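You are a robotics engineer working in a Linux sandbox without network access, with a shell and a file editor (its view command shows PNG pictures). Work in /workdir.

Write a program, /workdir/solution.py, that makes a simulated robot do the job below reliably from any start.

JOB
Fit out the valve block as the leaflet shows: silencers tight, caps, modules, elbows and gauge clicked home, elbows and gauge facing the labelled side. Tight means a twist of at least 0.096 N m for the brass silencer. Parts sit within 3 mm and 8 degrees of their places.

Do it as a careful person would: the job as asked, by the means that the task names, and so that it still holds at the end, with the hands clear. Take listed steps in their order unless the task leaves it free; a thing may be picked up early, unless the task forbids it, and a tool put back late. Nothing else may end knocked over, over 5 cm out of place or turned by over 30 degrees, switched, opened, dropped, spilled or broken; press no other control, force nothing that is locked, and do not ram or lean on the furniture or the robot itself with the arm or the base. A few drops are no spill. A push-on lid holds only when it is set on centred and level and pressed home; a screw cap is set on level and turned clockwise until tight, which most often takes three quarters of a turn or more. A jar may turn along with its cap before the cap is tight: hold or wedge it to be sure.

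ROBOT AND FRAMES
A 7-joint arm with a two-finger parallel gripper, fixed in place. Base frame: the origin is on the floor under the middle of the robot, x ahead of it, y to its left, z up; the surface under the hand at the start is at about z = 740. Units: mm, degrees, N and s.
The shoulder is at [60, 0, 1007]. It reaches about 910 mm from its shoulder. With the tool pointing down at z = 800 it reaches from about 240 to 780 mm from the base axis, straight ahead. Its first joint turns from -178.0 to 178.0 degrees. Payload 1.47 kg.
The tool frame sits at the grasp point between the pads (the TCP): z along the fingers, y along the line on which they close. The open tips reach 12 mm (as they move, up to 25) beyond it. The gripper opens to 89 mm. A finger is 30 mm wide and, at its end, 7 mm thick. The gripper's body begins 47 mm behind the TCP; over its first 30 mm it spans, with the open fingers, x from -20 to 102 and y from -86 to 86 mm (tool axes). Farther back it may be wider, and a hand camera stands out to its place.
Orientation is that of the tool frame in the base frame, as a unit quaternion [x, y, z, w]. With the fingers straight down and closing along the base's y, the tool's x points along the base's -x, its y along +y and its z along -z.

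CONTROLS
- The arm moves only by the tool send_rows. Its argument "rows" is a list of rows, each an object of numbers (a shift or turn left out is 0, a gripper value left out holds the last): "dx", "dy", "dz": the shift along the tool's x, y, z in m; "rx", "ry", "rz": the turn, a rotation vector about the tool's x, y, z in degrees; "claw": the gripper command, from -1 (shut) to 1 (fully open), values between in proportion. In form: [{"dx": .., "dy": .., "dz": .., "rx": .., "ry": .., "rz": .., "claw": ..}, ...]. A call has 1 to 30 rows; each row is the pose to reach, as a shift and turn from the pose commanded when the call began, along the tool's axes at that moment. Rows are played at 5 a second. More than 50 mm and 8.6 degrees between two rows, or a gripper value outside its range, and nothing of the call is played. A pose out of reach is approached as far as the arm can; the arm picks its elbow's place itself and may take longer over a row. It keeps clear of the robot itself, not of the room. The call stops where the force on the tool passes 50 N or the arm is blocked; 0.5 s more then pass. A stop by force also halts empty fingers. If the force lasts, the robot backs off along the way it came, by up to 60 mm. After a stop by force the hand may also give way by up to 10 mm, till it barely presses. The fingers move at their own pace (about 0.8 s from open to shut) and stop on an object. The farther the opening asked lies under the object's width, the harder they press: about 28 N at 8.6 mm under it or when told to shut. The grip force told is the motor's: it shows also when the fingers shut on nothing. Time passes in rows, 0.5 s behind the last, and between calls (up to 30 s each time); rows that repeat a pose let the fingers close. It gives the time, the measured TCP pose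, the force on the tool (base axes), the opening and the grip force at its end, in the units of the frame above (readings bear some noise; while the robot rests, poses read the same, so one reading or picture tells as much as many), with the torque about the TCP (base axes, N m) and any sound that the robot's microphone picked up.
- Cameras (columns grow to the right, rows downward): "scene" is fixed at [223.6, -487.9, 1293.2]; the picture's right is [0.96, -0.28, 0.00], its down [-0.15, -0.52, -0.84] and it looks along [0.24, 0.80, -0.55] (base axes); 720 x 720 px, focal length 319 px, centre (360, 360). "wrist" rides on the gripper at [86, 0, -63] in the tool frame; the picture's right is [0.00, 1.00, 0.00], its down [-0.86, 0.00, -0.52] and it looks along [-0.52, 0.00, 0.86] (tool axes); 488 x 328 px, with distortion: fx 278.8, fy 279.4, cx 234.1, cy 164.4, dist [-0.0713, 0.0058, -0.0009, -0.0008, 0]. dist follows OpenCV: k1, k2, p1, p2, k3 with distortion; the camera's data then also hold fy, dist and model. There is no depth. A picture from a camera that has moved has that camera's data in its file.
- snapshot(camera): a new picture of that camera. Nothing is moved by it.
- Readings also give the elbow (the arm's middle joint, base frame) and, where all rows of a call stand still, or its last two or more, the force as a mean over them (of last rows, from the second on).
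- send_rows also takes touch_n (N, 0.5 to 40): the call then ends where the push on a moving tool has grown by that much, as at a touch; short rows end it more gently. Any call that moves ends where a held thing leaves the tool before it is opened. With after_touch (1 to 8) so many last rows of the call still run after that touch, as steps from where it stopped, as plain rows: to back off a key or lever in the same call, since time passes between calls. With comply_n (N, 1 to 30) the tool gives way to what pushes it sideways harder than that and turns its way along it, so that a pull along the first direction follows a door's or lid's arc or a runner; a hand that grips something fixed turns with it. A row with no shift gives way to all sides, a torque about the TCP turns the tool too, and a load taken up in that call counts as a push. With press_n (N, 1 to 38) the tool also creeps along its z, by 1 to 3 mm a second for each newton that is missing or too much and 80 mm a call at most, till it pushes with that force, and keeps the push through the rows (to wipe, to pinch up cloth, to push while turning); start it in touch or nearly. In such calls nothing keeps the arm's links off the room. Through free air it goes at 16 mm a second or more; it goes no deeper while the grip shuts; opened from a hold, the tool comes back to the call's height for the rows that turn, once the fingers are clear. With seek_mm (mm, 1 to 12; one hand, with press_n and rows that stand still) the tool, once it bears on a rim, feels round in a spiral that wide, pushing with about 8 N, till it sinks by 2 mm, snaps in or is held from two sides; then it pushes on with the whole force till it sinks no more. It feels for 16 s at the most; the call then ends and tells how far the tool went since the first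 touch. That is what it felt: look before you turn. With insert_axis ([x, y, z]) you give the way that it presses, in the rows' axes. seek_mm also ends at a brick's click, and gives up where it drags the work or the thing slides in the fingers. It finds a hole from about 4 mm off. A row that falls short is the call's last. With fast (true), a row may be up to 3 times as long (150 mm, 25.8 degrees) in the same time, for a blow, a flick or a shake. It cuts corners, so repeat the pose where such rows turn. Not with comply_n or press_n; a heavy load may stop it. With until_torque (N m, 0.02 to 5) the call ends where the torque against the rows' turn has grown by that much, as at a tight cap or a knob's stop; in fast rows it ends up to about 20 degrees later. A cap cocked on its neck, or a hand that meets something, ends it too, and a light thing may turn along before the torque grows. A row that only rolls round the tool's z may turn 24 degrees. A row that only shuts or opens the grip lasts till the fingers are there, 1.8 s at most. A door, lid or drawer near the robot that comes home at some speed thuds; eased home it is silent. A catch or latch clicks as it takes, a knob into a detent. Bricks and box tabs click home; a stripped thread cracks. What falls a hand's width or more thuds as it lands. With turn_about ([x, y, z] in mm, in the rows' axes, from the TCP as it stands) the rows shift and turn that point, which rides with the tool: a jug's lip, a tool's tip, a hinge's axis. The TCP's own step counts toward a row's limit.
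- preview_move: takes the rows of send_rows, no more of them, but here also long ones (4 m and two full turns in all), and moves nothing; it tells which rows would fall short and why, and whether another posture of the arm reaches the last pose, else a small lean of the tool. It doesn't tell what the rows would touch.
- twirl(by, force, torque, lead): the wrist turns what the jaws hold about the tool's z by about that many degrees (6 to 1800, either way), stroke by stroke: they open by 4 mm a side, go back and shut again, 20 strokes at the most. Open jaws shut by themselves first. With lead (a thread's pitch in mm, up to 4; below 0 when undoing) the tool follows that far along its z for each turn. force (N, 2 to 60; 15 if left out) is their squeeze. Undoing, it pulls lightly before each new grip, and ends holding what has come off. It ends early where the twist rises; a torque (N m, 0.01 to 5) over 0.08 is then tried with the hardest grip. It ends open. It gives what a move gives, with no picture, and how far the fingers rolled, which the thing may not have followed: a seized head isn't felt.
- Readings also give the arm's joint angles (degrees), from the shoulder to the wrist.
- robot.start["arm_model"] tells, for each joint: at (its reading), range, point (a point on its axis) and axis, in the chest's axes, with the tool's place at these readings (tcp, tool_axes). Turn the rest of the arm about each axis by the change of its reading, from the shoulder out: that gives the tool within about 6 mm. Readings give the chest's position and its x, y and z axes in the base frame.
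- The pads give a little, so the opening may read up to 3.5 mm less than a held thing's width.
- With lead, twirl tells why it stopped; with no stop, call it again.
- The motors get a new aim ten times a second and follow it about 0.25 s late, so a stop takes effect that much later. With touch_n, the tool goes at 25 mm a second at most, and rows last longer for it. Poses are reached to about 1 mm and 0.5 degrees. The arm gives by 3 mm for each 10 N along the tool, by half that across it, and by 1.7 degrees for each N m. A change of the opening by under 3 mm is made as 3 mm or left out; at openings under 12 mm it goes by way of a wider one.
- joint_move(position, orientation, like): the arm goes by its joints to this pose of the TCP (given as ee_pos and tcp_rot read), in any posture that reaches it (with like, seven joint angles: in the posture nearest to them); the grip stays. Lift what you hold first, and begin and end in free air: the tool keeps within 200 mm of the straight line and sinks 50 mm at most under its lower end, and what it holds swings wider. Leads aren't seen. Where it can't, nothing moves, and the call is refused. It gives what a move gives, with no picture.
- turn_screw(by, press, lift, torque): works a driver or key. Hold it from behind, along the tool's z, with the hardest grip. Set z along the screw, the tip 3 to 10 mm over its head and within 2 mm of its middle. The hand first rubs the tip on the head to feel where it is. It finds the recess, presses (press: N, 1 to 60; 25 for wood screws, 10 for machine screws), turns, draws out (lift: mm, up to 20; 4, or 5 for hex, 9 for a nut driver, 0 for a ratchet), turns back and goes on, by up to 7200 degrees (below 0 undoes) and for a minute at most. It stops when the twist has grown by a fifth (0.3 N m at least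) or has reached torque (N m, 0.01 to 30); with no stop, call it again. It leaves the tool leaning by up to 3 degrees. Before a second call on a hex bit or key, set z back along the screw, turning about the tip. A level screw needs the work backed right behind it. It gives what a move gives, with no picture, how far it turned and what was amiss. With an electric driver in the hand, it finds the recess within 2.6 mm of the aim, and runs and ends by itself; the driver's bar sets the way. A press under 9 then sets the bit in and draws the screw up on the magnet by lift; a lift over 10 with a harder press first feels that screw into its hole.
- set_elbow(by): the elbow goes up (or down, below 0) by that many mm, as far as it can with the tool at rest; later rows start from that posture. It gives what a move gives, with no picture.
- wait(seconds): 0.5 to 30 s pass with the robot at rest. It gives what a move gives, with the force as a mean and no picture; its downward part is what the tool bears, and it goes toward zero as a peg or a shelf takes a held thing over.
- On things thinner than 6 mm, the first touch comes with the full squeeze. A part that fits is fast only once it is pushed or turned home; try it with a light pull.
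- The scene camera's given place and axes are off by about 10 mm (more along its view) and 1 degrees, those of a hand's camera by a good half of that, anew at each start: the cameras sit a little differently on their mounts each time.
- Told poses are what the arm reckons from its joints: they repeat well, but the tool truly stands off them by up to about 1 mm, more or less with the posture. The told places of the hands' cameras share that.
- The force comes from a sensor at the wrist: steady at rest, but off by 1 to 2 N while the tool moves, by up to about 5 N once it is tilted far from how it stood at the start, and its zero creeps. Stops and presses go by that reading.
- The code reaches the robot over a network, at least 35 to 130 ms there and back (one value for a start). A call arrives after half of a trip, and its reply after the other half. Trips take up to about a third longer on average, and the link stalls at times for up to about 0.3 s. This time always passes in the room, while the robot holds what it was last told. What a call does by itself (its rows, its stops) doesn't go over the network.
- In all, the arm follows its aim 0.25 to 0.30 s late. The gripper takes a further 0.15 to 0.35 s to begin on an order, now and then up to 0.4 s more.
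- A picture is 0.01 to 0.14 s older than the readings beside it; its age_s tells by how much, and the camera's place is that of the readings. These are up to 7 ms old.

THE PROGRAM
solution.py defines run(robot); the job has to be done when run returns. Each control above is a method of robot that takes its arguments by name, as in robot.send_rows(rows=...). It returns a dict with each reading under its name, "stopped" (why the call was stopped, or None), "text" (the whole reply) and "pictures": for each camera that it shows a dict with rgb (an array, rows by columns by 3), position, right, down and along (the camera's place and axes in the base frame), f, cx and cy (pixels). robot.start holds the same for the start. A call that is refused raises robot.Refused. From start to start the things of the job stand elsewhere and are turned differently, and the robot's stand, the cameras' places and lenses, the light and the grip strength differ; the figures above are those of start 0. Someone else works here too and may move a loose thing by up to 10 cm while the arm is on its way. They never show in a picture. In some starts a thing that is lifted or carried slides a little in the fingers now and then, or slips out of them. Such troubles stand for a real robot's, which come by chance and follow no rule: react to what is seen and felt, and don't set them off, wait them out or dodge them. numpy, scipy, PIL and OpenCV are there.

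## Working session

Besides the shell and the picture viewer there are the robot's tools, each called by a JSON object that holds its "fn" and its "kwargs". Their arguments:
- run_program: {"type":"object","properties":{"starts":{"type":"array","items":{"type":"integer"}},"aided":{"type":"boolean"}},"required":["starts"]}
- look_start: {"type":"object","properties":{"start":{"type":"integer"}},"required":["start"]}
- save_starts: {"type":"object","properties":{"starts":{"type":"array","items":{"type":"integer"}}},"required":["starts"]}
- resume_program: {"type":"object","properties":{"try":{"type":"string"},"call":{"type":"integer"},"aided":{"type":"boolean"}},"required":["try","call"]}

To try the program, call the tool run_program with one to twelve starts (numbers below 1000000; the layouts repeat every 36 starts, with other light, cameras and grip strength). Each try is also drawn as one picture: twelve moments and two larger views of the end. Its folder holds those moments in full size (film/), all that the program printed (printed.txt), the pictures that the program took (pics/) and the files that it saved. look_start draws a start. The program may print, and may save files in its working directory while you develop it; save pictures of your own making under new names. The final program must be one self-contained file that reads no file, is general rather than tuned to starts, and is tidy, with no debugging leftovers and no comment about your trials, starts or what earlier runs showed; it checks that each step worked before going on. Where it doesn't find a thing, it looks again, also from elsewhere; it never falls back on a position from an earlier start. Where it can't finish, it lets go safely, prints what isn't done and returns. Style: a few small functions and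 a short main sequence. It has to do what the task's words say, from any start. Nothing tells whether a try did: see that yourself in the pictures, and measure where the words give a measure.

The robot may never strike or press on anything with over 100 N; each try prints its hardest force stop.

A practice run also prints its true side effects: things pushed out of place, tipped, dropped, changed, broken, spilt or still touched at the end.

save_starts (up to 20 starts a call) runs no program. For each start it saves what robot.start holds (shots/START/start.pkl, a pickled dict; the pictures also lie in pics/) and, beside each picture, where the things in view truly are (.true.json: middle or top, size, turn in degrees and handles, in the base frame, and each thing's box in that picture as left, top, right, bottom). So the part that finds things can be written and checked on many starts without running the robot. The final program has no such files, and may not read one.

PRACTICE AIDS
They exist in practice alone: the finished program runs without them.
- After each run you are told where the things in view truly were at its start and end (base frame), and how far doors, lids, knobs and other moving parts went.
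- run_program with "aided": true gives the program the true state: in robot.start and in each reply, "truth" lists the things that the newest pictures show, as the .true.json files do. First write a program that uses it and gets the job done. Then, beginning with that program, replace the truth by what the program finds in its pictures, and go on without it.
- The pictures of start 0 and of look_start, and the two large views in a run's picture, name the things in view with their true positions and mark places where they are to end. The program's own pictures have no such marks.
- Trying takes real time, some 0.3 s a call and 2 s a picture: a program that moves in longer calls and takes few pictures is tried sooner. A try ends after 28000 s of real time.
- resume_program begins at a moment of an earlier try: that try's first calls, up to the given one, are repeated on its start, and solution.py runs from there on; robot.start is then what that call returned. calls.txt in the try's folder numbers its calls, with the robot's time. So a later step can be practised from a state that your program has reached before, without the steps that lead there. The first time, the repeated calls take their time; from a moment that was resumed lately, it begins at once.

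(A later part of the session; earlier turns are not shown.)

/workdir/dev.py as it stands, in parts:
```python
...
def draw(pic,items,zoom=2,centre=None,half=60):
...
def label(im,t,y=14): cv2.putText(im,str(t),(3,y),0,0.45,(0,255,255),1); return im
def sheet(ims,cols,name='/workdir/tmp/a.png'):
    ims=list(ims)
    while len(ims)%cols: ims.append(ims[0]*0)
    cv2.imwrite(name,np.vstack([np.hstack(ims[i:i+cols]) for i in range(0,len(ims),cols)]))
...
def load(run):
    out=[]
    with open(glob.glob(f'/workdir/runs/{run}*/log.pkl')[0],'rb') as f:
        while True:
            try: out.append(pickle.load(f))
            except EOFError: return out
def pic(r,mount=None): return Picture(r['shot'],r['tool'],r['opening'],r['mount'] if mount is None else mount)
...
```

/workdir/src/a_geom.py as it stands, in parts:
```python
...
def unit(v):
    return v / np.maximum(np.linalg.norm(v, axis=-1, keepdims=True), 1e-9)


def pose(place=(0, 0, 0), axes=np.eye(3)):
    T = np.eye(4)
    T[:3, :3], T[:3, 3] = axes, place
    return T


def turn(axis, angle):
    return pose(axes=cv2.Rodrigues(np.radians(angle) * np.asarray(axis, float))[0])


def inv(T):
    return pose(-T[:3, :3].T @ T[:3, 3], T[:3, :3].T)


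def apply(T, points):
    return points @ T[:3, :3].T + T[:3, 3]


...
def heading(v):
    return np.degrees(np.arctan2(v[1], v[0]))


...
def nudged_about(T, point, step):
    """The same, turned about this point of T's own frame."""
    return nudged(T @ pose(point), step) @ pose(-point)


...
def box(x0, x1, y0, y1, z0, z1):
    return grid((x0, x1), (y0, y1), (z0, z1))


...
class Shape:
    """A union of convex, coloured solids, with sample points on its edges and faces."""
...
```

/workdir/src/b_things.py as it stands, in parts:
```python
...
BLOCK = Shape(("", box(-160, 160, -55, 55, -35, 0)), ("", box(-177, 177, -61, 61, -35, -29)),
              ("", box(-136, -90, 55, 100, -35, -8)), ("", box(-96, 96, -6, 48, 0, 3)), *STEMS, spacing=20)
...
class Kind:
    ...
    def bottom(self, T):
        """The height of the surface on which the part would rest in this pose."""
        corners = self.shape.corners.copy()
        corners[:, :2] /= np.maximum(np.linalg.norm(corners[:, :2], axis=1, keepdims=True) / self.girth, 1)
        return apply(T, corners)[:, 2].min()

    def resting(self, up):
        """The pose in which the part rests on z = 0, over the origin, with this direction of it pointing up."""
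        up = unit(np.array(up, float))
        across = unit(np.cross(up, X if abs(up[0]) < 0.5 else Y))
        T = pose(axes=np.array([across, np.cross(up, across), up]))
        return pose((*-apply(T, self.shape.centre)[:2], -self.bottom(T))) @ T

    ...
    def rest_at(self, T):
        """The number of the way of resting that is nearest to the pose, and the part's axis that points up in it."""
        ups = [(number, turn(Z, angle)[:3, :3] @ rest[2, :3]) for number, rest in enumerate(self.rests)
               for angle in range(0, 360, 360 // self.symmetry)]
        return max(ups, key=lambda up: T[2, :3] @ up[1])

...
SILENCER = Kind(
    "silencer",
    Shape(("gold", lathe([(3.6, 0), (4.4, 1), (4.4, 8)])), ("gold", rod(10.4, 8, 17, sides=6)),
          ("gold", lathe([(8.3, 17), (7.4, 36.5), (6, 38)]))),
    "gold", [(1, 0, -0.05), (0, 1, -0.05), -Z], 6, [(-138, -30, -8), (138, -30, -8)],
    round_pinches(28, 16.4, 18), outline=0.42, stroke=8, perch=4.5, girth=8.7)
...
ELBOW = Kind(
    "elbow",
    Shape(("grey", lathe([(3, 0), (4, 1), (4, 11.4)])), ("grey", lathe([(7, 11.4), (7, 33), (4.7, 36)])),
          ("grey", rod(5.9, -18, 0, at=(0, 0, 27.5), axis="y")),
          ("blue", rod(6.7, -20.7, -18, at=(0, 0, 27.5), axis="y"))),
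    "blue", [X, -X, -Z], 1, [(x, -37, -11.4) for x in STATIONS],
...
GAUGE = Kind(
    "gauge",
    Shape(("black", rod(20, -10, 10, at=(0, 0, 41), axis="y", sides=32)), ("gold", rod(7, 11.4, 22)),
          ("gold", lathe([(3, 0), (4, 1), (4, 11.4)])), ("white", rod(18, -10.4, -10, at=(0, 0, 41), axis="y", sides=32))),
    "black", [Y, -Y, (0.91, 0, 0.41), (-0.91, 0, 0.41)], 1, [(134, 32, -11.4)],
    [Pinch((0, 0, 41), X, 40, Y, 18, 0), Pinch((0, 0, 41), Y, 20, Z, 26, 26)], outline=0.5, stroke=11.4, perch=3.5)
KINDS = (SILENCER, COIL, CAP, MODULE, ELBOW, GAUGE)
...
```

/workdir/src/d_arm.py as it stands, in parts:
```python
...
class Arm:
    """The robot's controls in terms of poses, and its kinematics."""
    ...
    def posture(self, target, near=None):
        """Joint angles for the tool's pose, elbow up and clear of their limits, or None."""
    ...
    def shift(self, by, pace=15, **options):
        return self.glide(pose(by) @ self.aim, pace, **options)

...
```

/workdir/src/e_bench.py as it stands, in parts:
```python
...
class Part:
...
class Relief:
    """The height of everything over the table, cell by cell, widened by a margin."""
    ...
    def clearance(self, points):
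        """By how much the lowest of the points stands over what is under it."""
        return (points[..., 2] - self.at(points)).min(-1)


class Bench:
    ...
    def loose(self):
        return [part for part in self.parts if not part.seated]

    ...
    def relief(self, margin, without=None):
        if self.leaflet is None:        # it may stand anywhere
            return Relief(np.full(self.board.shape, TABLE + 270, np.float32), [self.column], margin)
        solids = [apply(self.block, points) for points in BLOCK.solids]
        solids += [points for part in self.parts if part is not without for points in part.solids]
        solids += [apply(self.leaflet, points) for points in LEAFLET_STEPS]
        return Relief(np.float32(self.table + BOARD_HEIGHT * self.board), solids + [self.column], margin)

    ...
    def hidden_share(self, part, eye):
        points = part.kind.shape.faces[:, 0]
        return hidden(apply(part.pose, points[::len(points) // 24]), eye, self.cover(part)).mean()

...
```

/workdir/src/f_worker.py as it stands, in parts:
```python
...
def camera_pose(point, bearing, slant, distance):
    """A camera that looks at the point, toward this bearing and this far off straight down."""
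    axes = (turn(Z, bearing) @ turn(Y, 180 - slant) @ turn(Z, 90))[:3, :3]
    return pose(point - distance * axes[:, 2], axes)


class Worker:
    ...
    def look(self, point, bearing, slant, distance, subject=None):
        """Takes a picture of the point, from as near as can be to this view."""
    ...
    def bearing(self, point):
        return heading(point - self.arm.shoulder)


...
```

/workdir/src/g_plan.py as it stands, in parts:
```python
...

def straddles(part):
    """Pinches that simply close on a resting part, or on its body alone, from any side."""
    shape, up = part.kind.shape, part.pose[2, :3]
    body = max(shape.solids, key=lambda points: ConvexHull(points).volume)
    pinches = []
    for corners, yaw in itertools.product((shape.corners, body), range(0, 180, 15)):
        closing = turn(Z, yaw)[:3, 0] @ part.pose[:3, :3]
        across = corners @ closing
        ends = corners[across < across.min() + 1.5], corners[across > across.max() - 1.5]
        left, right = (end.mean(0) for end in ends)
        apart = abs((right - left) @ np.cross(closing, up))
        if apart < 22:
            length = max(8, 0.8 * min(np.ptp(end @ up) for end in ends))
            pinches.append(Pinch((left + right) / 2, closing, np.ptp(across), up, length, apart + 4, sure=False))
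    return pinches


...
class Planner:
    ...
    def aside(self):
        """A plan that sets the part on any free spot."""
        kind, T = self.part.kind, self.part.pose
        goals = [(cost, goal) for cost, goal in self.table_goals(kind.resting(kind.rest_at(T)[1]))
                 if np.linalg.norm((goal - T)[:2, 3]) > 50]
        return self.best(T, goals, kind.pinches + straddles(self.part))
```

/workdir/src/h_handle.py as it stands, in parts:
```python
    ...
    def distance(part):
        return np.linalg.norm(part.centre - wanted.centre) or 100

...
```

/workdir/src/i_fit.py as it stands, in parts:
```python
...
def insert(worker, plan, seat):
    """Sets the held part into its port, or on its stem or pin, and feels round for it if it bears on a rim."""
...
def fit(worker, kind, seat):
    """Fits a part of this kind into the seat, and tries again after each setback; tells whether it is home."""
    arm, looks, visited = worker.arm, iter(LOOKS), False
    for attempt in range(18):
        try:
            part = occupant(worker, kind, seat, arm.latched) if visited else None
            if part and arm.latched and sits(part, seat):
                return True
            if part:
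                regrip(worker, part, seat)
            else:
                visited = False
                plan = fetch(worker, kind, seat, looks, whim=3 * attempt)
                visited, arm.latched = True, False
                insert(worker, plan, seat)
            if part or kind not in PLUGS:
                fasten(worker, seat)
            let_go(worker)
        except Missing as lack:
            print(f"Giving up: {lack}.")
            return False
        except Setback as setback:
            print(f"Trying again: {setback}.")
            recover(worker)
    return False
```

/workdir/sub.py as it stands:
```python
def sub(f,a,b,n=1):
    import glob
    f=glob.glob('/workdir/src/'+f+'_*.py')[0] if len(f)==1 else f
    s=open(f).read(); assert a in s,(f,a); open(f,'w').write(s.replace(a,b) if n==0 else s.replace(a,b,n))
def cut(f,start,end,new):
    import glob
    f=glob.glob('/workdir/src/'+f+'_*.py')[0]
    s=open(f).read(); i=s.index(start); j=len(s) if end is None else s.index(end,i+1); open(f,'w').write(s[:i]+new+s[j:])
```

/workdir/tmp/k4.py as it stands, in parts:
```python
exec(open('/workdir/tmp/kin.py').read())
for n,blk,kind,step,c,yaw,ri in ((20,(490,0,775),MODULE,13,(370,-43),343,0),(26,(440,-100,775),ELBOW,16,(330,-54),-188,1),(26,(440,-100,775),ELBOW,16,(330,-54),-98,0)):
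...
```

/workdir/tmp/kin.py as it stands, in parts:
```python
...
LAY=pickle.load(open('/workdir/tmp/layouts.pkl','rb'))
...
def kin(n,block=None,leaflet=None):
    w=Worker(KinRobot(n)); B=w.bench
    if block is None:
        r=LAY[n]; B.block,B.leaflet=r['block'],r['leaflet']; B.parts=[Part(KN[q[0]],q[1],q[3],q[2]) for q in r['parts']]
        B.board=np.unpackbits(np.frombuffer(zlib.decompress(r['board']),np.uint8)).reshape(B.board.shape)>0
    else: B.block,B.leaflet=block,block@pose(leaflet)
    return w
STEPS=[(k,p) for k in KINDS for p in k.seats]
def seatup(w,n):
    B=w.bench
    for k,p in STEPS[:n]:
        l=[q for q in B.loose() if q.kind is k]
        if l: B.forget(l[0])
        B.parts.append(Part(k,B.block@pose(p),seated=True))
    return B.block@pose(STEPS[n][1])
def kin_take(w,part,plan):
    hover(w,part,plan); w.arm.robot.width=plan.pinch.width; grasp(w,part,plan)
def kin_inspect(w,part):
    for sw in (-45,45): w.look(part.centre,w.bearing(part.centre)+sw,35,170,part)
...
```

```bash
cd /workdir && cat > tmp/fuzz.py <<'E'
import sys
exec(open('/workdir/tmp/kin.py').read())
MSG=[]
_p=print
def print(*a,**k): MSG.append(' '.join(map(str,a)).replace('Trying again: ',''))
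def settle(kind,T,ground):
    up=T[2,:3].copy(); h=lambda u:apply(kind.resting(u),kind.shape.centre)[2]
    if T[2,:3]@kind.rest_at(T)[1]<0.995:
        for _ in range(60):
            a=unit(np.cross(up,[0.3,0.5,0.8])); b=np.cross(up,a)
            c=[unit(up+0.04*(np.cos(t)*a+np.sin(t)*b)) for t in np.arange(0,6.28,0.39)]
            best=min(c,key=h)
            if h(best)>=h(up)-1e-3: break
            up=best
    R=T[:3,:3]; u=R@up; T=nudged_about(T,kind.shape.centre,np.r_[0,0,0,unit(np.cross(u,Z))*np.degrees(np.arccos(min(1,u[2])))])
    u=T[:3,:3]@kind.rest_at(T)[1]; T=nudged_about(T,kind.shape.centre,np.r_[0,0,0,unit(np.cross(u,Z))*np.degrees(np.arccos(min(1,u[2])))])
    return pose((ground-kind.bottom(T))*Z)@T
def levelled(kind,T,ground): MSG.append('mv'); return settle(kind,T,ground)
def inspect(w,part): kin_inspect(w,part)
def take(w,part,plan): kin_take(w,part,plan)
_grasp=grasp
def grasp(w,part,plan): w.arm.robot.width=plan.pinch.width; _grasp(w,part,plan)
Arm.lower=lambda s,h,f:(s.shift((h-s.aim[2,3])*Z,5),True)[1]
Arm.confined=lambda s:True
def fasten(w,seat):
    w.arm.shift(-(w.arm.tool@w.hold-seat)[2,3]*Z); w.arm.latched=True
def occupant(w,kind,seat,felt):
    c=apply(seat,kind.shape.centre)
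    for sw in (-40,40): w.look(c,heading(seat[:3,1])+sw,40,170)
    return next((p for p in w.bench.parts if p.seated and p.kind is kind and np.linalg.norm(p.centre-c)<20),None)
def look_around(w,point):
    for sw in (-40,40): w.look(point,w.bearing(point)+sw,20,220)
def case(seed):
    rng=np.random.default_rng(seed); n=int(rng.choice(list(LAY))); w=kin(n); B=w.bench
    B.parts=B.loose(); step=int(rng.choice(19,p=np.array([2,2,1,1,1,1,1,1,1,1,2,2,2,2,3,3,3,3,6])/38)); kind=STEPS[step][0]
    seat=seatup(w,step); B.parts=[p for p in B.parts if p.seated or KINDS.index(p.kind)>KINDS.index(kind)]
    zone=rng.choice(['near','near','block','block','block','far','leaf','any'])
    for _ in range(6000):
        xy=rng.uniform((-560,-228),(560,240)); ri=int(rng.integers(len(kind.rests))) if rng.random()<0.25 else int(rng.integers(2)) if kind in (ELBOW,SILENCER,GAUGE) else 0
        c=apply(B.block,np.r_[xy,-35]); r=np.hypot(c[0]-60,c[1])
        if r>850 or (zone=='near' and r>320) or (zone=='far' and r<740): continue
        part=Part(kind,pose(c)@turn(Z,rng.uniform(0,360))@kind.rests[ri]); P=apply(part.pose,kind.shape.corners)
        Q=apply(inv(B.block),P); Q[:,2]=-32; gap=BLOCK.distance(Q).min()
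        Lf=apply(inv(B.leaflet),P); lg=-Lf[:,1].max() if abs(Lf[:,0]).min()<215 else 999
        if gap<0 or lg<15 or (zone=='block' and gap>20) or (zone=='leaf' and lg>50): continue
        cells=Relief.cells(P)
        if B.board[cells[:,1],cells[:,0]].any() or any(np.linalg.norm(q.centre-part.centre)<q.kind.shape.radius+kind.shape.radius+3 for q in B.loose()): continue
        break
    else: return None
    B.parts.append(part)
    return w,part,seat,'seed %d lay %d %s step %d rest %d %s xy %s r %.0f gap %.0f leaf %.0f z %s'%(seed,n,kind.name,step,ri,zone,xy.round(),r,gap,lg,(inv(B.block)@part.pose)[:3,2].round(1))
class Enough(BaseException): pass
_rec=recover
def recover(w):
    if sum(m!='mv' for m in MSG)>=4: raise Enough
    _rec(w)
def trial(seed):
    c=case(seed)
    if c is None: return
    w,part,seat,text=c; MSG.clear(); t=time.time()
    try: ok=fit(w,part.kind,seat)
    except Enough: ok=False
    except Exception: ok=traceback.format_exc()
    _p(ok,text,'%.0fs'%(time.time()-t),MSG,flush=True)
if __name__=='__main__':
    for seed in (range(int(sys.argv[1]),int(sys.argv[2])) if sys.argv[1]!='-' else map(int,sys.argv[2:])): trial(seed)
E
(timeout 1500 python tmp/fuzz.py 0 1000 > tmp/f1.txt 2>&1 &) ; (timeout 1500 python tmp/fuzz.py 1000 2000 > tmp/f2.txt 2>&1 &) ; sleep 420; cat tmp/f1.txt tmp/f2.txt | cut -c1-260
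```

```text
True seed 0 lay 5 cap step 8 rest 0 far xy [-514. -220.] r 792 gap 328 leaf 999 z [0. 0. 1.] 3s []
True seed 1 lay 7 gauge step 18 rest 0 block xy [-110.  -90.] r 340 gap 5 leaf 279 z [ 0.7 -0.7  0. ] 2s []
True seed 2 lay 4 cap step 9 rest 0 block xy [-173.   86.] r 655 gap 16 leaf 999 z [0. 0. 1.] 2s []
True seed 4 lay 2 module step 13 rest 0 any xy [ 533. -190.] r 709 gap 340 leaf 999 z [ 0.7  0.7 -0. ] 19s ['mv', 'mv']
True seed 5 lay 1 elbow step 17 rest 1 leaf xy [-202.  146.] r 596 gap 52 leaf 32 z [-0.  1. -0.] 15s ['mv']
True seed 6 lay 6 module step 10 rest 0 block xy [195. -74.] r 500 gap 6 leaf 230 z [ 0.7 -0.7 -0. ] 2s ['mv']
True seed 7 lay 8 gauge step 18 rest 0 far xy [426.  11.] r 790 gap 221 leaf 999 z [-0.8  0.6 -0. ] 24s ['mv']
True seed 8 lay 2 gauge step 18 rest 0 block xy [-212.  -17.] r 367 gap 15 leaf 207 z [-0.1  1.  -0. ] 2s []
True seed 9 lay 6 cap step 8 rest 0 leaf xy [122. 157.] r 625 gap 87 leaf 22 z [0. 0. 1.] 2s []
True seed 10 lay 3 coil step 5 rest 0 any xy [ 368. -158.] r 578 gap 175 leaf 999 z [-0.  0.  1.] 1s []
True seed 11 lay 12 module step 13 rest 1 near xy [ 114. -215.] r 291 gap 141 leaf 399 z [0. 0. 1.] 1s []
True seed 12 lay 0 gauge step 18 rest 1 block xy [-71. -92.] r 406 gap 0 leaf 279 z [ 0.1  1.  -0. ] 13s ['mv']
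True seed 13 lay 5 gauge step 18 rest 1 leaf xy [-24. 190.] r 678 gap 61 leaf 37 z [ 0.2 -1.   0. ] 1s []
True seed 14 lay 13 module step 10 rest 0 leaf xy [-98. 179.] r 609 gap 66 leaf 33 z [-1.  -0.3  0. ] 2s ['mv']
True seed 15 lay 8 elbow step 17 rest 1 far xy [-189.  197.] r 782 gap 77 leaf 20 z [-0.2 -1.   0. ] 2s []
True seed 16 lay 18 module step 12 rest 0 block xy [-167.  -79.] r 302 gap 2 leaf 234 z [ 0.8 -0.6  0. ] 2s ['mv']
True seed 17 lay 2 coil step 4 rest 2 leaf xy [ 84. 131.] r 561 gap 36 leaf 41 z [-1.  -0.3  0. ] 3s ['mv']
True seed 18 lay 5 elbow step 16 rest 1 block xy [193.  93.] r 526 gap 13 leaf 151 z [-0.5 -0.9  0. ] 2s []
True seed 19 lay 19 gauge step 18 rest 0 block xy [25. 90.] r 475 gap 3 leaf 141 z [-0.8 -0.6 -0. ] 16s ['mv']
True seed 20 lay 5 module step 12 rest 1 block xy [-60. -86.] r 463 gap 14 leaf 334 z [0. 0. 1.] 1s []
True seed 21 lay 16 elbow step 15 rest 0 leaf xy [-31. 128.] r 658 gap 40 leaf 45 z [-0.4 -0.9  0. ] 14s ['mv']
True seed 22 lay 3 coil step 5 rest 0 block xy [53. 98.] r 698 gap 7 leaf 52 z [-0.  0.  1.] 4s ['mv']
True seed 23 lay 10 elbow step 15 rest 1 far xy [-540.   78.] r 791 gap 345 leaf 999 z [-1.   0.1 -0. ] 21s ['mv']
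True seed 24 lay 17 module step 11 rest 0 block xy [109. -84.] r 419 gap 10 leaf 298 z [ 0.9 -0.3 -0. ] 2s ['mv']
True seed 25 lay 18 silencer step 0 rest 0 near xy [-139. -163.] r 217 gap 83 leaf 316 z [ 0.4 -0.9 -0. ] 23s ['mv']
True seed 26 lay 5 cap step 6 rest 0 block xy [199.  67.] r 500 gap 13 leaf 182 z [0. 0. 1.] 2s []
True seed 27 lay 10 cap step 9 rest 0 far xy [497. -39.] r 752 gap 311 leaf 999 z [-0.  0.  1.] 3s []
True seed 28 lay 1 gauge step 18 rest 0 leaf xy [ 92. 108.] r 557 gap 23 leaf 46 z [0.7 0.7 0. ] 13s ['mv']
True seed 30 lay 12 module step 12 rest 0 near xy [ 168. -219.] r 305 gap 144 leaf 403 z [ 0.9 -0.4 -0. ] 2s ['mv']
True seed 31 lay 18 silencer step 1 rest 1 any xy [193.  -7.] r 507 gap 3 leaf 169 z [ 0.3 -0.9 -0. ] 2s []
True seed 32 lay 5 elbow step 14 rest 1 near xy [ 329. -216.] r 228 gap 141 leaf 999 z [ 0.8 -0.7  0. ] 2s []
True seed 33 lay 5 elbow step 14 rest 0 block xy [210. -71.] r 361 gap 14 leaf 310 z [-0.9  0.4  0. ] 1s []
True seed 34 lay 11 gauge step 18 rest 0 near xy [ 133. -216.] r 273 gap 135 leaf 434 z [-0.8 -0.6  0. ] 2s []
True seed 35 lay 12 module step 12 rest 0 block xy [-208.  -19.] r 540 gap 16 leaf 192 z [ 0.9 -0.4 -0. ] 7s ['mv']
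True seed 36 lay 17 module step 11 rest 0 near xy [ 149. -218.] r 299 gap 142 leaf 431 z [ 0.4  0.9 -0. ] 2s ['mv']
True seed 37 lay 13 elbow step 15 rest 1 far xy [440. 146.] r 790 gap 241 leaf 999 z [-0.7  0.7 -0. ] 20s ['mv']
True seed 38 lay 14 cap step 7 rest 0 block xy [-205.  -16.] r 414 gap 19 leaf 196 z [0. 0. 1.] 3s []
True seed 39 lay 9 elbow step 14 rest 1 block xy [143.  94.] r 643 gap 19 leaf 94 z [ 1.   0.1 -0. ] 12s ['mv']
True seed 40 lay 19 elbow step 16 rest 0 far xy [539. 147.] r 790 gap 343 leaf 999 z [-0.5 -0.9 -0. ] 2s []
True seed 41 lay 1 elbow step 17 rest 0 any xy [-419.  159.] r 694 gap 227 leaf 999 z [ 0.1 -1.   0. ] 2s []
True seed 42 lay 11 module step 12 rest 2 leaf xy [112. 208.] r 694 gap 133 leaf 17 z [-0. -0. -1.] 5s ['mv', 'mv']
True seed 43 lay 18 silencer step 0 rest 0 far xy [470. 184.] r 838 gap 274 leaf 999 z [ 0.9  0.5 -0. ] 19s ['mv']
True seed 44 lay 1 cap step 7 rest 2 near xy [  27. -136.] r 305 gap 66 leaf 312 z [ 0. -0. -1.] 11s ['mv', 'mv']
True seed 45 lay 8 elbow step 14 rest 0 block xy [-159.   96.] r 678 gap 8 leaf 113 z [-0.1  1.  -0. ] 19s ['mv']
True seed 46 lay 18 silencer step 1 rest 1 any xy [ -1. 144.] r 545 gap 69 leaf 20 z [-1.  -0.1 -0. ] 22s ['mv']
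True seed 47 lay 11 elbow step 16 rest 0 far xy [-336.  173.] r 845 gap 138 leaf 999 z [-0.9  0.4 -0. ] 22s ['mv']
True seed 48 lay 12 elbow step 14 rest 1 block xy [15. 97.] r 595 gap 19 leaf 77 z [ 0.2  1.  -0. ] 15s ['mv']
True seed 49 lay 10 elbow step 14 rest 1 block xy [111.  90.] r 659 gap 9 leaf 119 z [-0.7  0.7 -0. ] 14s ['mv']
True seed 50 lay 3 elbow step 17 rest 1 leaf xy [-30. 137.] r 734 gap 44 leaf 32 z [-0.5  0.9 -0. ] 20s ['mv']
True seed 51 lay 17 cap step 9 rest 0 any xy [342. 115.] r 682 gap 157 leaf 999 z [0. 0. 1.] 4s []
True seed 1000 lay 14 elbow step 14 rest 0 block xy [-199.   66.] r 496 gap 4 leaf 103 z [-0.5  0.9 -0. ] 2s []
True seed 1001 lay 8 silencer step 0 rest 1 block xy [169.  88.] r 720 gap 17 leaf 999 z [-1.  0. -0.] 17s ['mv']
True seed 1002 lay 0 module step 10 rest 0 block xy [198. -12.] r 549 gap 9 leaf 179 z [ 0.1 -1.   0. ] 2s ['mv']
True seed 1003 lay 15 cap step 7 rest 0 near xy [ -53. -206.] r 297 gap 136 leaf 425 z [0. 0. 1.] 3s []
True seed 1004 lay 2 coil step 2 rest 0 near xy [ -98. -185.] r 201 gap 91 leaf 366 z [0. 0. 1.] 2s []
True seed 1005 lay 6 gauge step 18 rest 1 near xy [  15. -218.] r 269 gap 134 leaf 392 z [ 1.   0.3 -0. ] 1s []
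True seed 1006 lay 18 elbow step 14 rest 0 block xy [-161.   88.] r 468 gap 4 leaf 63 z [ 0.8  0.7 -0. ] 23s ['mv']
True seed 1007 lay 11 elbow step 17 rest 1 near xy [ 235. -163.] r 319 gap 87 leaf 999 z [-1.   0.1 -0. ] 2s []
True seed 1008 lay 17 elbow step 17 rest 0 near xy [  37. -225.] r 273 gap 147 leaf 435 z [ 1.   0.2 -0. ] 2s []
True seed 1009 lay 2 module step 10 rest 0 near xy [ -13. -105.] r 306 gap 31 leaf 301 z [ 0.1 -1.   0. ] 20s ['mv', 'mv']
True seed 1010 lay 1 elbow step 14 rest 1 near xy [ 114. -197.] r 286 gap 123 leaf 365 z [-1.  -0.2 -0. ] 16s ['mv']
True seed 1011 lay 15 elbow step 14 rest 1 block xy [-194.   94.] r 598 gap 15 leaf 114 z [-0.9  0.5  0. ] 2s []
True seed 1012 lay 2 elbow step 17 rest 1 block xy [214.  56.] r 568 gap 17 leaf 999 z [-0.9 -0.3  0. ] 14s ['mv']
True seed 1013 lay 12 silencer step 1 rest 0 leaf xy [ 78. 142.] r 640 gap 61 leaf 36 z [-0.5 -0.9 -0. ] 15s ['mv']
True seed 1014 lay 19 elbow step 14 rest 1 block xy [204.  -9.] r 450 gap 9 leaf 234 z [-0.4  0.9 -0. ] 21s ['mv']
True seed 1015 lay 19 elbow step 15 rest 1 block xy [ 67. -78.] r 324 gap 5 leaf 316 z [-0.6 -0.8 -0. ] 15s ['mv']
True seed 1016 lay 0 module step 12 rest 0 near xy [-140. -200.] r 308 gap 124 leaf 411 z [ 0.7  0.7 -0. ] 2s ['mv']
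True seed 1017 lay 9 elbow step 17 rest 2 any xy [529.  53.] r 842 gap 345 leaf 999 z [-0. -0. -1.] 9s ['mv']
True seed 1018 lay 5 module step 12 rest 0 block xy [-3. 79.] r 569 gap 3 leaf 162 z [-0.6 -0.8  0. ] 22s ['mv', 'mv']
True seed 1019 lay 16 module step 11 rest 1 near xy [-117. -228.] r 309 gap 156 leaf 403 z [ 0. -0.  1.] 1s []
True seed 1020 lay 5 cap step 8 rest 0 block xy [-157.  -73.] r 541 gap 3 leaf 999 z [0. 0. 1.] 2s []
True seed 1021 lay 13 silencer step 1 rest 0 block xy [187. -78.] r 455 gap 0 leaf 246 z [ 0.6 -0.8 -0. ] 2s []
True seed 1022 lay 5 gauge step 18 rest 1 near xy [ 224. -152.] r 279 gap 71 leaf 389 z [ 1.  0. -0.] 1s []
True seed 1023 lay 15 gauge step 18 rest 1 block xy [-91. -97.] r 401 gap 14 leaf 303 z [ 1.   0.2 -0. ] 15s ['mv']
True seed 1024 lay 19 cap step 7 rest 0 block xy [-159.  -76.] r 323 gap 6 leaf 325 z [-0.  0.  1.] 2s []
True seed 1025 lay 2 elbow step 15 rest 1 leaf xy [-213.  179.] r 561 gap 67 leaf 22 z [ 0.7 -0.8 -0. ] 2s []
True seed 1026 lay 0 elbow step 14 rest 1 near xy [-125. -189.] r 315 gap 107 leaf 392 z [ 0.7  0.7 -0. ] 2s []
True seed 1027 lay 0 elbow step 14 rest 0 near xy [  73. -223.] r 304 gap 146 leaf 406 z [-1.   0.1 -0. ] 2s []
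True seed 1028 lay 19 module step 11 rest 0 leaf xy [-103.  203.] r 585 gap 87 leaf 37 z [-0.7 -0.7 -0. ] 2s ['mv']
True seed 1029 lay 19 elbow step 17 rest 2 leaf xy [141. 213.] r 622 gap 140 leaf 21 z [ 0. -0. -1.] 11s ['mv']
True seed 1030 lay 17 silencer step 0 rest 1 near xy [  15. -212.] r 286 gap 137 leaf 425 z [-0.9 -0.5 -0. ] 2s []
True seed 1031 lay 5 gauge step 18 rest 1 far xy [-499.  -91.] r 822 gap 303 leaf 999 z [-0.1  1.  -0. ] 17s ['mv']
True seed 1032 lay 6 cap step 6 rest 2 any xy [-157. -212.] r 173 gap 142 leaf 429 z [-0. -0. -1.] 128s ['mv', 'mv', 'mv']
True seed 1033 lay 19 gauge step 18 rest 0 leaf xy [ 75. 205.] r 598 gap 116 leaf 21 z [ 0.7 -0.8  0. ] 2s []
True seed 1034 lay 0 coil step 4 rest 0 any xy [-473.  203.] r 814 gap 279 leaf 999 z [-0.  0.  1.] 10s ['mv']
True seed 1035 lay 13 module step 11 rest 0 block xy [-64. 118.] r 549 gap 13 leaf 88 z [-0.5 -0.9  0. ] 7s ['mv']
```

```bash
cd /workdir && cat > tmp/ends.py <<'E'
import cv2,numpy as np,sys,glob
ims=[]
for d in sorted(glob.glob(f'runs/{sys.argv[1]}_start*'),key=lambda d:int(d.split('start')[1])):
    if len(sys.argv)>2 and d.split('start')[1] not in sys.argv[2:]: continue
    im=cv2.imread(d+'/film.png')[600:1000,662:1258].copy(); cv2.putText(im,d[5:],(3,16),0,0.55,(0,255,0),2); ims.append(im)
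while len(ims)%3: ims.append(ims[0]*0)
cv2.imwrite('tmp/a.png',np.vstack([np.hstack(ims[i:i+3]) for i in range(0,len(ims),3)]))
E
python tmp/ends.py 021 21 22 23 24 25 27 28 29
```

```text
(no output)
```

View /workdir/tmp/a.png

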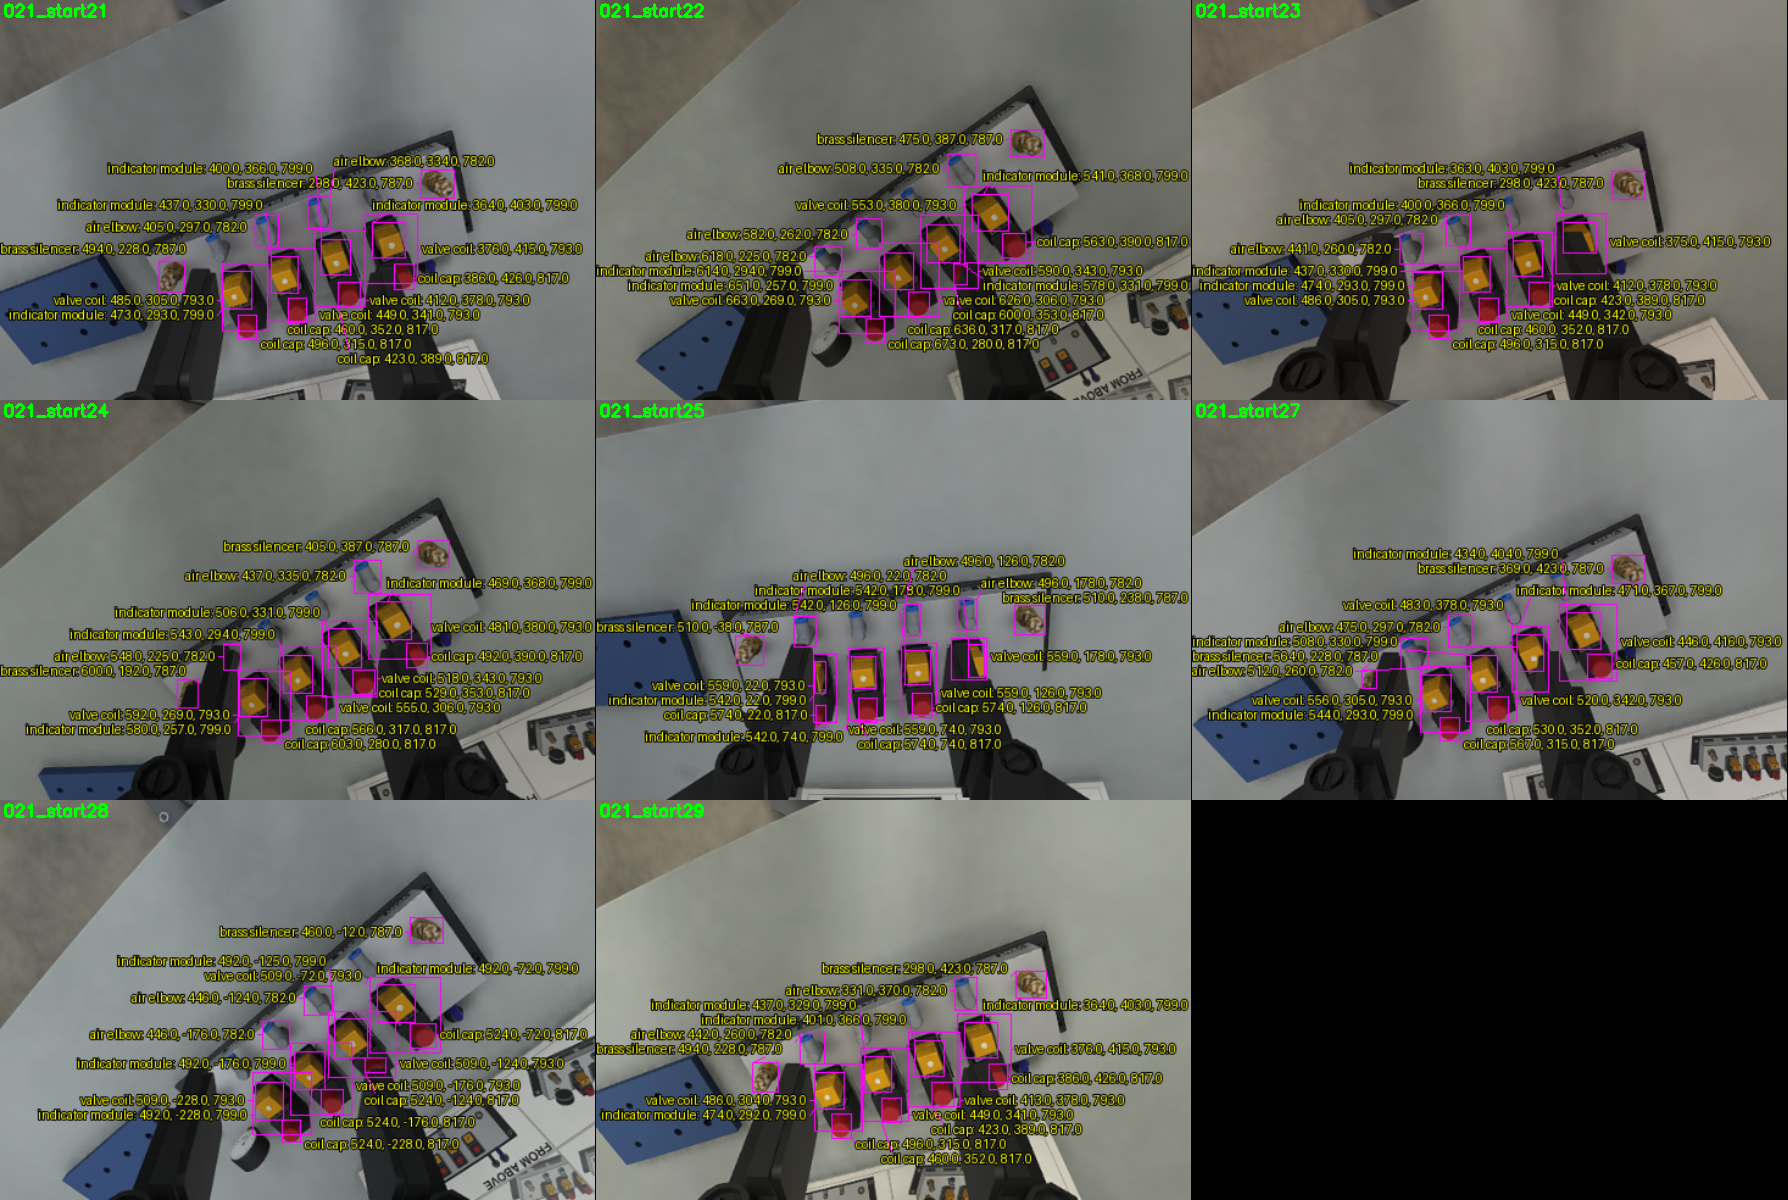

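```bash
cd /workdir && cat > tmp/gauges.py <<'E'
import cv2,numpy as np,sys,glob
ims=[]
for d in sorted(glob.glob(f'runs/{sys.argv[1]}_start*'),key=lambda d:int(d.split('start')[1])):
    if len(sys.argv)>2 and d.split('start')[1] not in sys.argv[2:]: continue
    f=sorted(glob.glob(d+'/pics/*_wrist.png'),key=lambda f:int(f.split('/')[-1].split('_')[0]))
    im=cv2.imread(f[-2])[::-1,::-1].copy(); cv2.putText(im,d[5:],(3,16),0,0.55,(0,255,0),2); ims.append(im)
while len(ims)%3: ims.append(ims[0]*0)
cv2.imwrite('tmp/a.png',np.vstack([np.hstack(ims[i:i+3]) for i in range(0,len(ims),3)]))
E
python tmp/gauges.py 021 21 22 23 24 25 27 28 29; cat tmp/f1.txt tmp/f2.txt | wc -l; cat tmp/f1.txt tmp/f2.txt | grep -v -E "^True.*\[('mv'(, )?)*\]$" | cut -c1-330
```

```text
89
```

View /workdir/tmp/a.png

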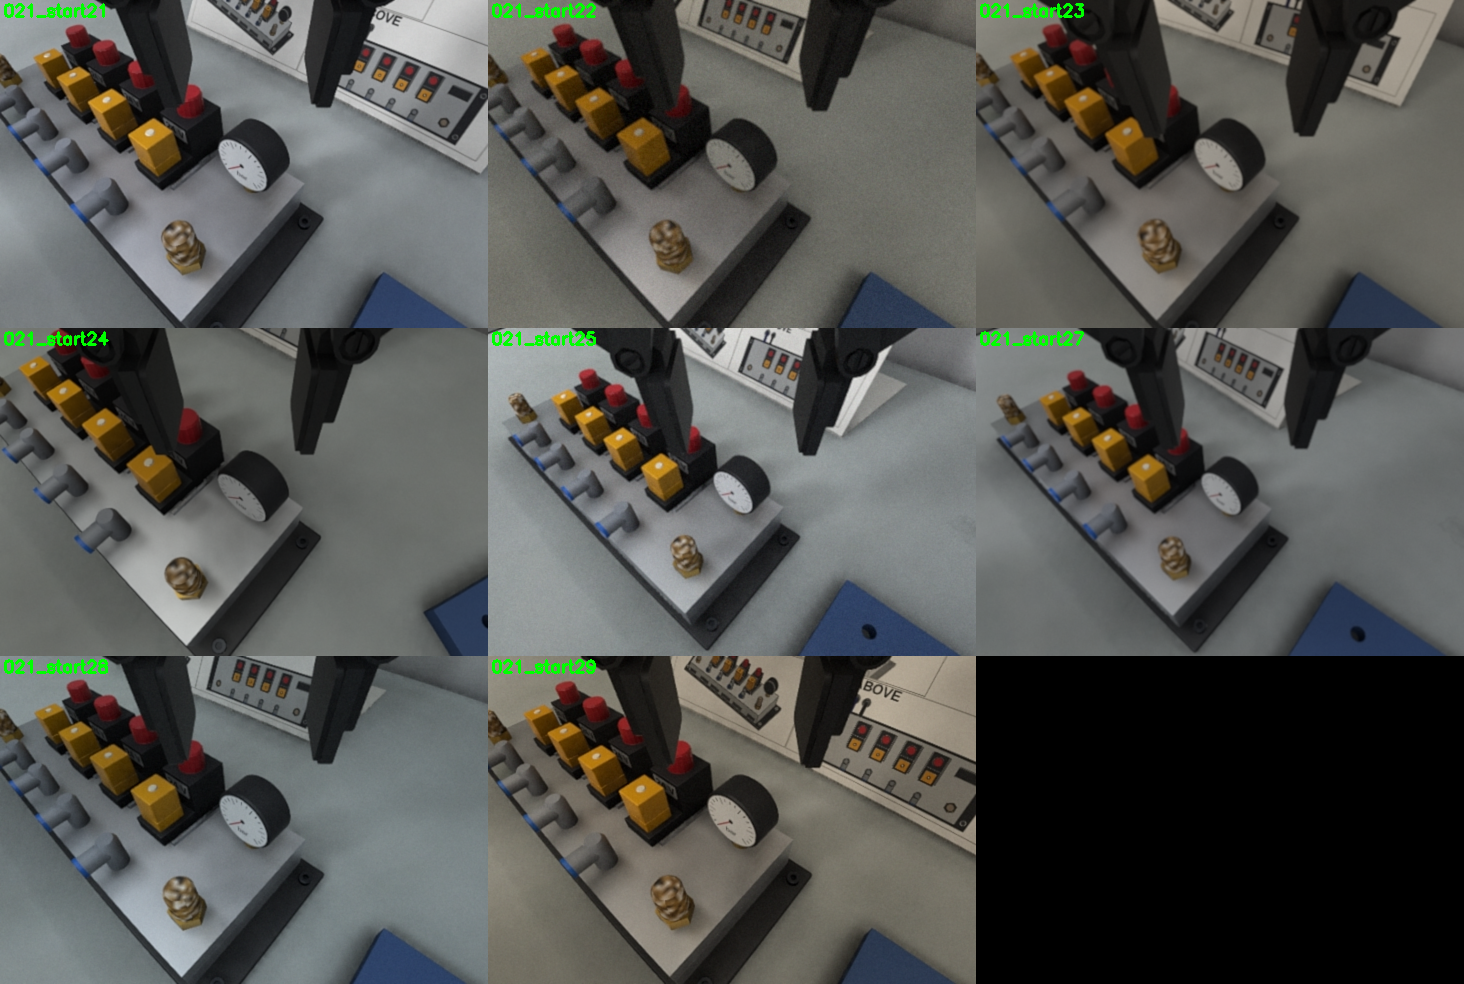

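```bash
cd /workdir && cat > tmp/k6.py <<'E'
__name__='x'
exec(open('/workdir/tmp/fuzz.py').read())
blk=pose((417.3,346.3,775))@turn(Z,-45)
for yaw,ri in ((43-90,0),(43-90,1),(43+90,0),(43+90,1)):
    w=kin(21,blk,(0,200,-35)); seat=seatup(w,16); kind=ELBOW
    T=kind.rests[ri]; T=turn(Z,yaw-heading(T[:3,2]))@T
    part=Part(kind,pose((426,443,740))@T); w.bench.parts.append(part)
    for sw in (-45,45):
        w.look(part.centre,w.bearing(part.centre)+sw,35,170,part); cam=w.arm.tool@w.told_camera
        _p('eye',apply(inv(blk),cam[:3,3]).round(),'hidden %.2f'%w.bench.hidden_share(part,cam[:3,3]),end='; ')
    MSG.clear(); t=time.time()
    try: ok=fit(w,kind,seat)
    except Enough: ok=False
    _p(ok,MSG,'%.0fs'%(time.time()-t))
E
python tmp/k6.py;  cat tmp/f1.txt tmp/f2.txt | wc -l; cat tmp/f1.txt tmp/f2.txt | grep -v -E "^True.*\[('mv'(, )?)*\]$" | cut -c1-330
```

```text
eye [-67.  60. 141.] hidden 0.00; eye [-55.  61. 141.] hidden 0.00; False ['there is no way to take the elbow.', 'there is no way to take the elbow.', 'there is no way to take the elbow.', 'there is no way to take the elbow.'] 140s
eye [-67.  60. 141.] hidden 0.04; eye [-55.  61. 141.] hidden 0.04; True ['mv'] 40s
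eye [-139.   29.  162.] hidden 0.00; eye [  6.  18. 162.] hidden 0.00; True ['mv'] 36s
eye [-139.   29.  162.] hidden 0.00; eye [-20.  40. 175.] hidden 0.00; False ['there is no way to take the elbow.', 'there is no way to take the elbow.', 'there is no way to take the elbow.', 'there is no way to take the elbow.'] 122s
146
```

```bash
cd /workdir && cat > tmp/k7.py <<'E'
exec(open('/workdir/dev.py').read())
found=[]
for run in ('019_start36','019_start37','019_start41','019_start49'):
    try: L=load(run)
    except Exception: continue
    for i,r in enumerate(L):
        if r['block'] is None or i<12: continue
        s=r['shot']; cam=pose(s['position'],np.transpose([s['right'],s['down'],s['along']]))@r['mount']
        eye=apply(inv(r['block']),cam[:3,3]); p=apply(inv(cam)@r['block'],np.array([-113,80,-25.]))
        if p[2]>0 and abs(p[0]/p[2])<0.6 and -0.5<p[1]/p[2]<0.1 and p[2]<230 and eye[1]>45: found.append((run,i,eye,p[2],r))
    del L
print([(f[0],f[1],f[2].round().tolist()) for f in found][:40])
pickle.dump(found,open('tmp/fit_views.pkl','wb'))
E
python tmp/k7.py | cut -c1-2500
```

```text
[('019_start36', 51, [39.0, 69.0, 121.0]), ('019_start36', 65, [-29.0, 110.0, 157.0]), ('019_start36', 153, [-81.0, 112.0, 152.0]), ('019_start37', 59, [-23.0, 48.0, 118.0]), ('019_start37', 61, [-248.0, 45.0, 113.0]), ('019_start37', 63, [-225.0, 110.0, 125.0]), ('019_start37', 86, [-179.0, 63.0, 171.0]), ('019_start37', 87, [-85.0, 79.0, 171.0]), ('019_start37', 95, [-73.0, 114.0, 162.0]), ('019_start37', 101, [-21.0, 113.0, 162.0]), ('019_start37', 134, [-182.0, 70.0, 183.0]), ('019_start37', 157, [-110.0, 101.0, 182.0]), ('019_start37', 160, [-0.0, 101.0, 182.0]), ('019_start37', 200, [-73.0, 116.0, 158.0]), ('019_start37', 313, [-307.0, 68.0, 119.0]), ('019_start41',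 33, [-172.0, 70.0, 113.0]), ('019_start41', 34, [-57.0, 147.0, 112.0]), ('019_start41', 72, [-79.0, 116.0, 169.0]), ('019_start41', 128, [-79.0, 119.0, 166.0]), ('019_start41', 132, [-26.0, 110.0, 111.0]), ('019_start41', 134, [-27.0, 118.0, 166.0])]
```

```bash
cd /workdir && cat > tmp/k8.py <<'E'
exec(open('/workdir/dev.py').read())
found=pickle.load(open('tmp/fit_views.pkl','rb'))
S=Shape(("", box(-136, -90, 55, 100, -35, -8)),spacing=2)
try: exec(open('tmp/fitshape.py').read())
except FileNotFoundError: pass
ims=[]
for k in (2,4,5,10,15,16,19,0):
    run,i,eye,d,r=found[k]; p=pic(r)
    ims.append(label(draw(p,[(S,r['block'])],4,apply(r['block'],np.array([-113,78,-25.])),50),'%s %d %s'%(run[-2:],i,eye.round())))
sheet(ims,4)
E
python tmp/k8.py
```

```text
(no output)
```

View /workdir/tmp/a.png

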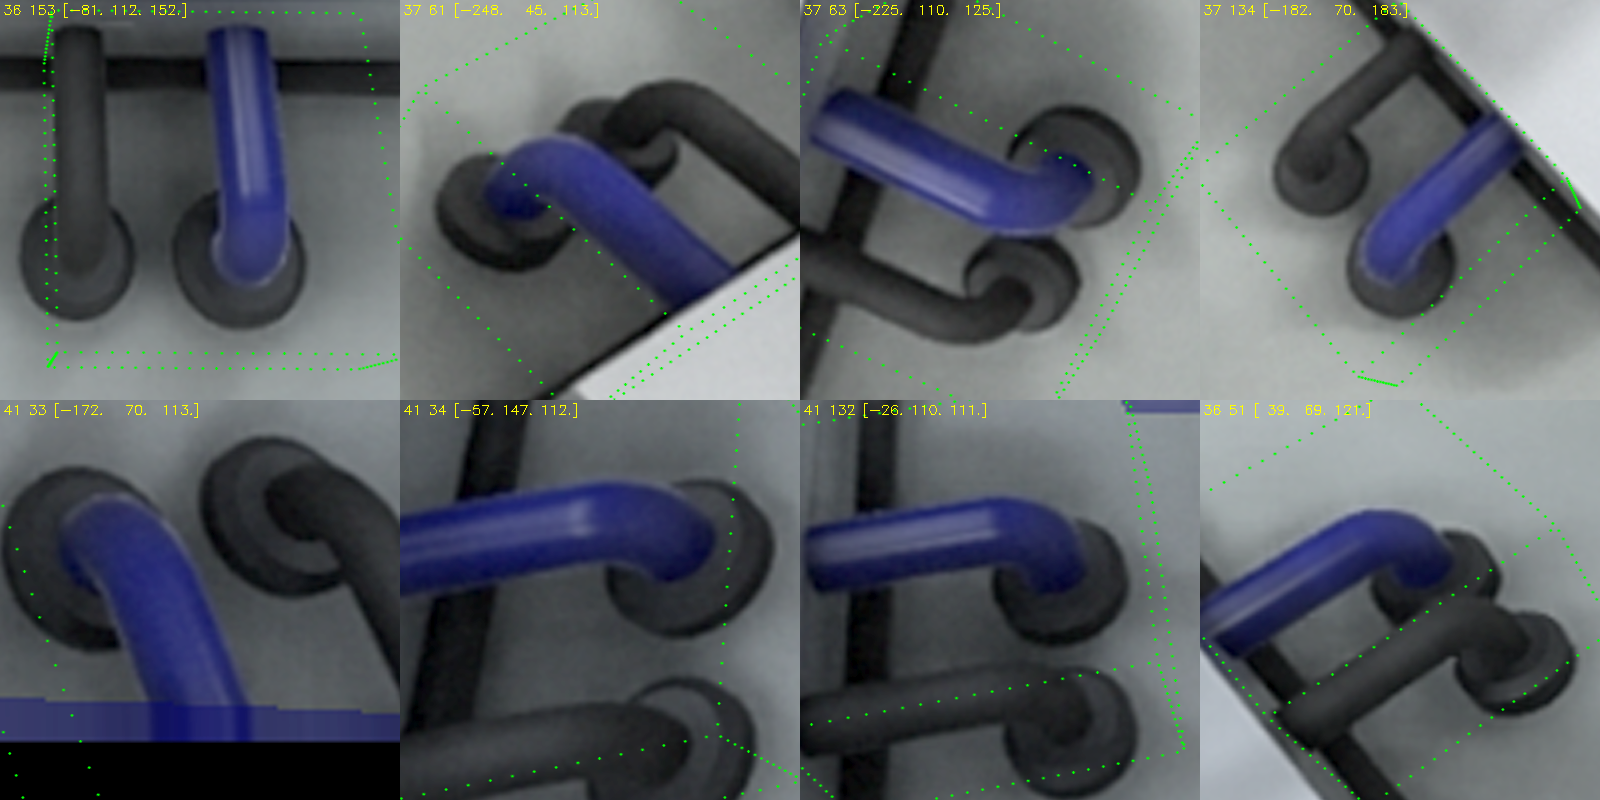

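```bash
cd /workdir && cat > tmp/e23.py <<'E'
from sub import *
sub('b','box(-136, -90, 55, 100, -35, -8)','box(-129, -89, 55, 96, -35, -10)')
sub('g','''def straddles(part):
    """Pinches that simply close on a resting part, or on its body alone, from any side."""
    shape, up = part.kind.shape, part.pose[2, :3]
    body = max(shape.solids, key=lambda points: ConvexHull(points).volume)
    pinches = []
    for corners, yaw in itertools.product((shape.corners, body), range(0, 180, 15)):
''','''def straddles(part, sections=1):
    """Pinches that simply close on a resting part, or on one of its so many largest sections, from any side."""
    shape, up = part.kind.shape, part.pose[2, :3]
    largest = sorted(shape.solids, key=lambda points: -ConvexHull(points).volume)[:sections]
    pinches = []
    for corners, yaw in itertools.product((shape.corners, *largest), range(0, 180, 15)):
''')
sub('g','''        return self.best(T, goals, kind.pinches + straddles(self.part))
''','''        return self.best(T, goals, kind.pinches + straddles(self.part)) or self.best(T, goals, straddles(self.part, 4))
''')
E
python -c "import sys; sys.path.insert(0,'.'); exec(open('tmp/e23.py').read())"; echo 'S=Shape(("", box(-129, -89, 55, 96, -35, -10)),spacing=2)' > tmp/fitshape.py; python tmp/k8.py; python tmp/k6.py;  cat tmp/f1.txt tmp/f2.txt | wc -l; cat tmp/f1.txt tmp/f2.txt | grep -v -E "^True.*\[('mv'(, )?)*\]$" | cut -c1-330
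```

```text
eye [-67.  60. 141.] hidden 0.00; eye [-55.  61. 141.] hidden 0.00; True ['mv'] 43s
eye [-67.  60. 141.] hidden 0.04; eye [-55.  61. 141.] hidden 0.04; True ['mv'] 29s
eye [-139.   29.  162.] hidden 0.00; eye [  6.  18. 162.] hidden 0.00; True ['mv'] 31s
eye [-139.   29.  162.] hidden 0.00; eye [-20.  40. 175.] hidden 0.00; True ['mv'] 46s
188
```

View /workdir/tmp/a.png

```text
The path /workdir/tmp/a.png does not exist. Please provide a valid path.
```

```bash
cd /workdir && cat > tmp/k9.py <<'E'
__name__='x'
exec(open('/workdir/tmp/fuzz.py').read())
blk=pose((417.3,346.3,775))@turn(Z,-45)
w=kin(21,blk,(0,200,-35)); seat=seatup(w,16); kind=ELBOW
T=kind.rests[0]; T=turn(Z,-47-heading(T[:3,2]))@T
part=Part(kind,pose((426,443,740))@T); w.bench.parts.append(part); rel=w.bench.relief(15)
for sl in (-15,-5,5,15,25,35,45):
    row=''
    for sw in range(-165,166,30):
        cam=camera_pose(part.centre,w.bearing(part.centre)+sw,sl,210); tool=cam@inv(w.told_camera)
        ok=rel.clearance(apply(tool,w.body()))>25 and w.arm.posture(tool) is not None
        row+=' %4.2f%s'%(w.bench.hidden_share(part,cam[:3,3]),' ' if ok else 'x')
    _p('%3d'%sl,row)
E
python tmp/k9.py; python tmp/k8.py
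```

```text
-15  0.04x 0.04x 0.00x 0.00x 0.00x 0.00x 0.00x 0.00x 0.00  0.00x 0.04x 0.08x
 -5  0.00x 0.00x 0.00x 0.00x 0.00x 0.00x 0.00x 0.00x 0.00  0.00x 0.00x 0.00x
  5  0.00x 0.00x 0.00x 0.00x 0.00  0.00x 0.00x 0.00  0.00x 0.00x 0.00  0.00x
 15  0.00  0.00  0.00  0.00  0.04  0.08x 0.04x 0.04  0.00  0.00  0.00  0.00 
 25  0.00  0.00  0.00  0.04  0.42  0.46  0.35  0.12  0.00  0.00  0.00  0.00 
 35  0.00  0.00  0.04  0.08x 0.85  0.73x 0.81x 0.73  0.00x 0.00x 0.00  0.00 
 45  0.00x 0.04  0.12x 0.19x 1.00x 0.96x 1.00x 1.00x 0.04x 0.00x 0.00  0.00x
```

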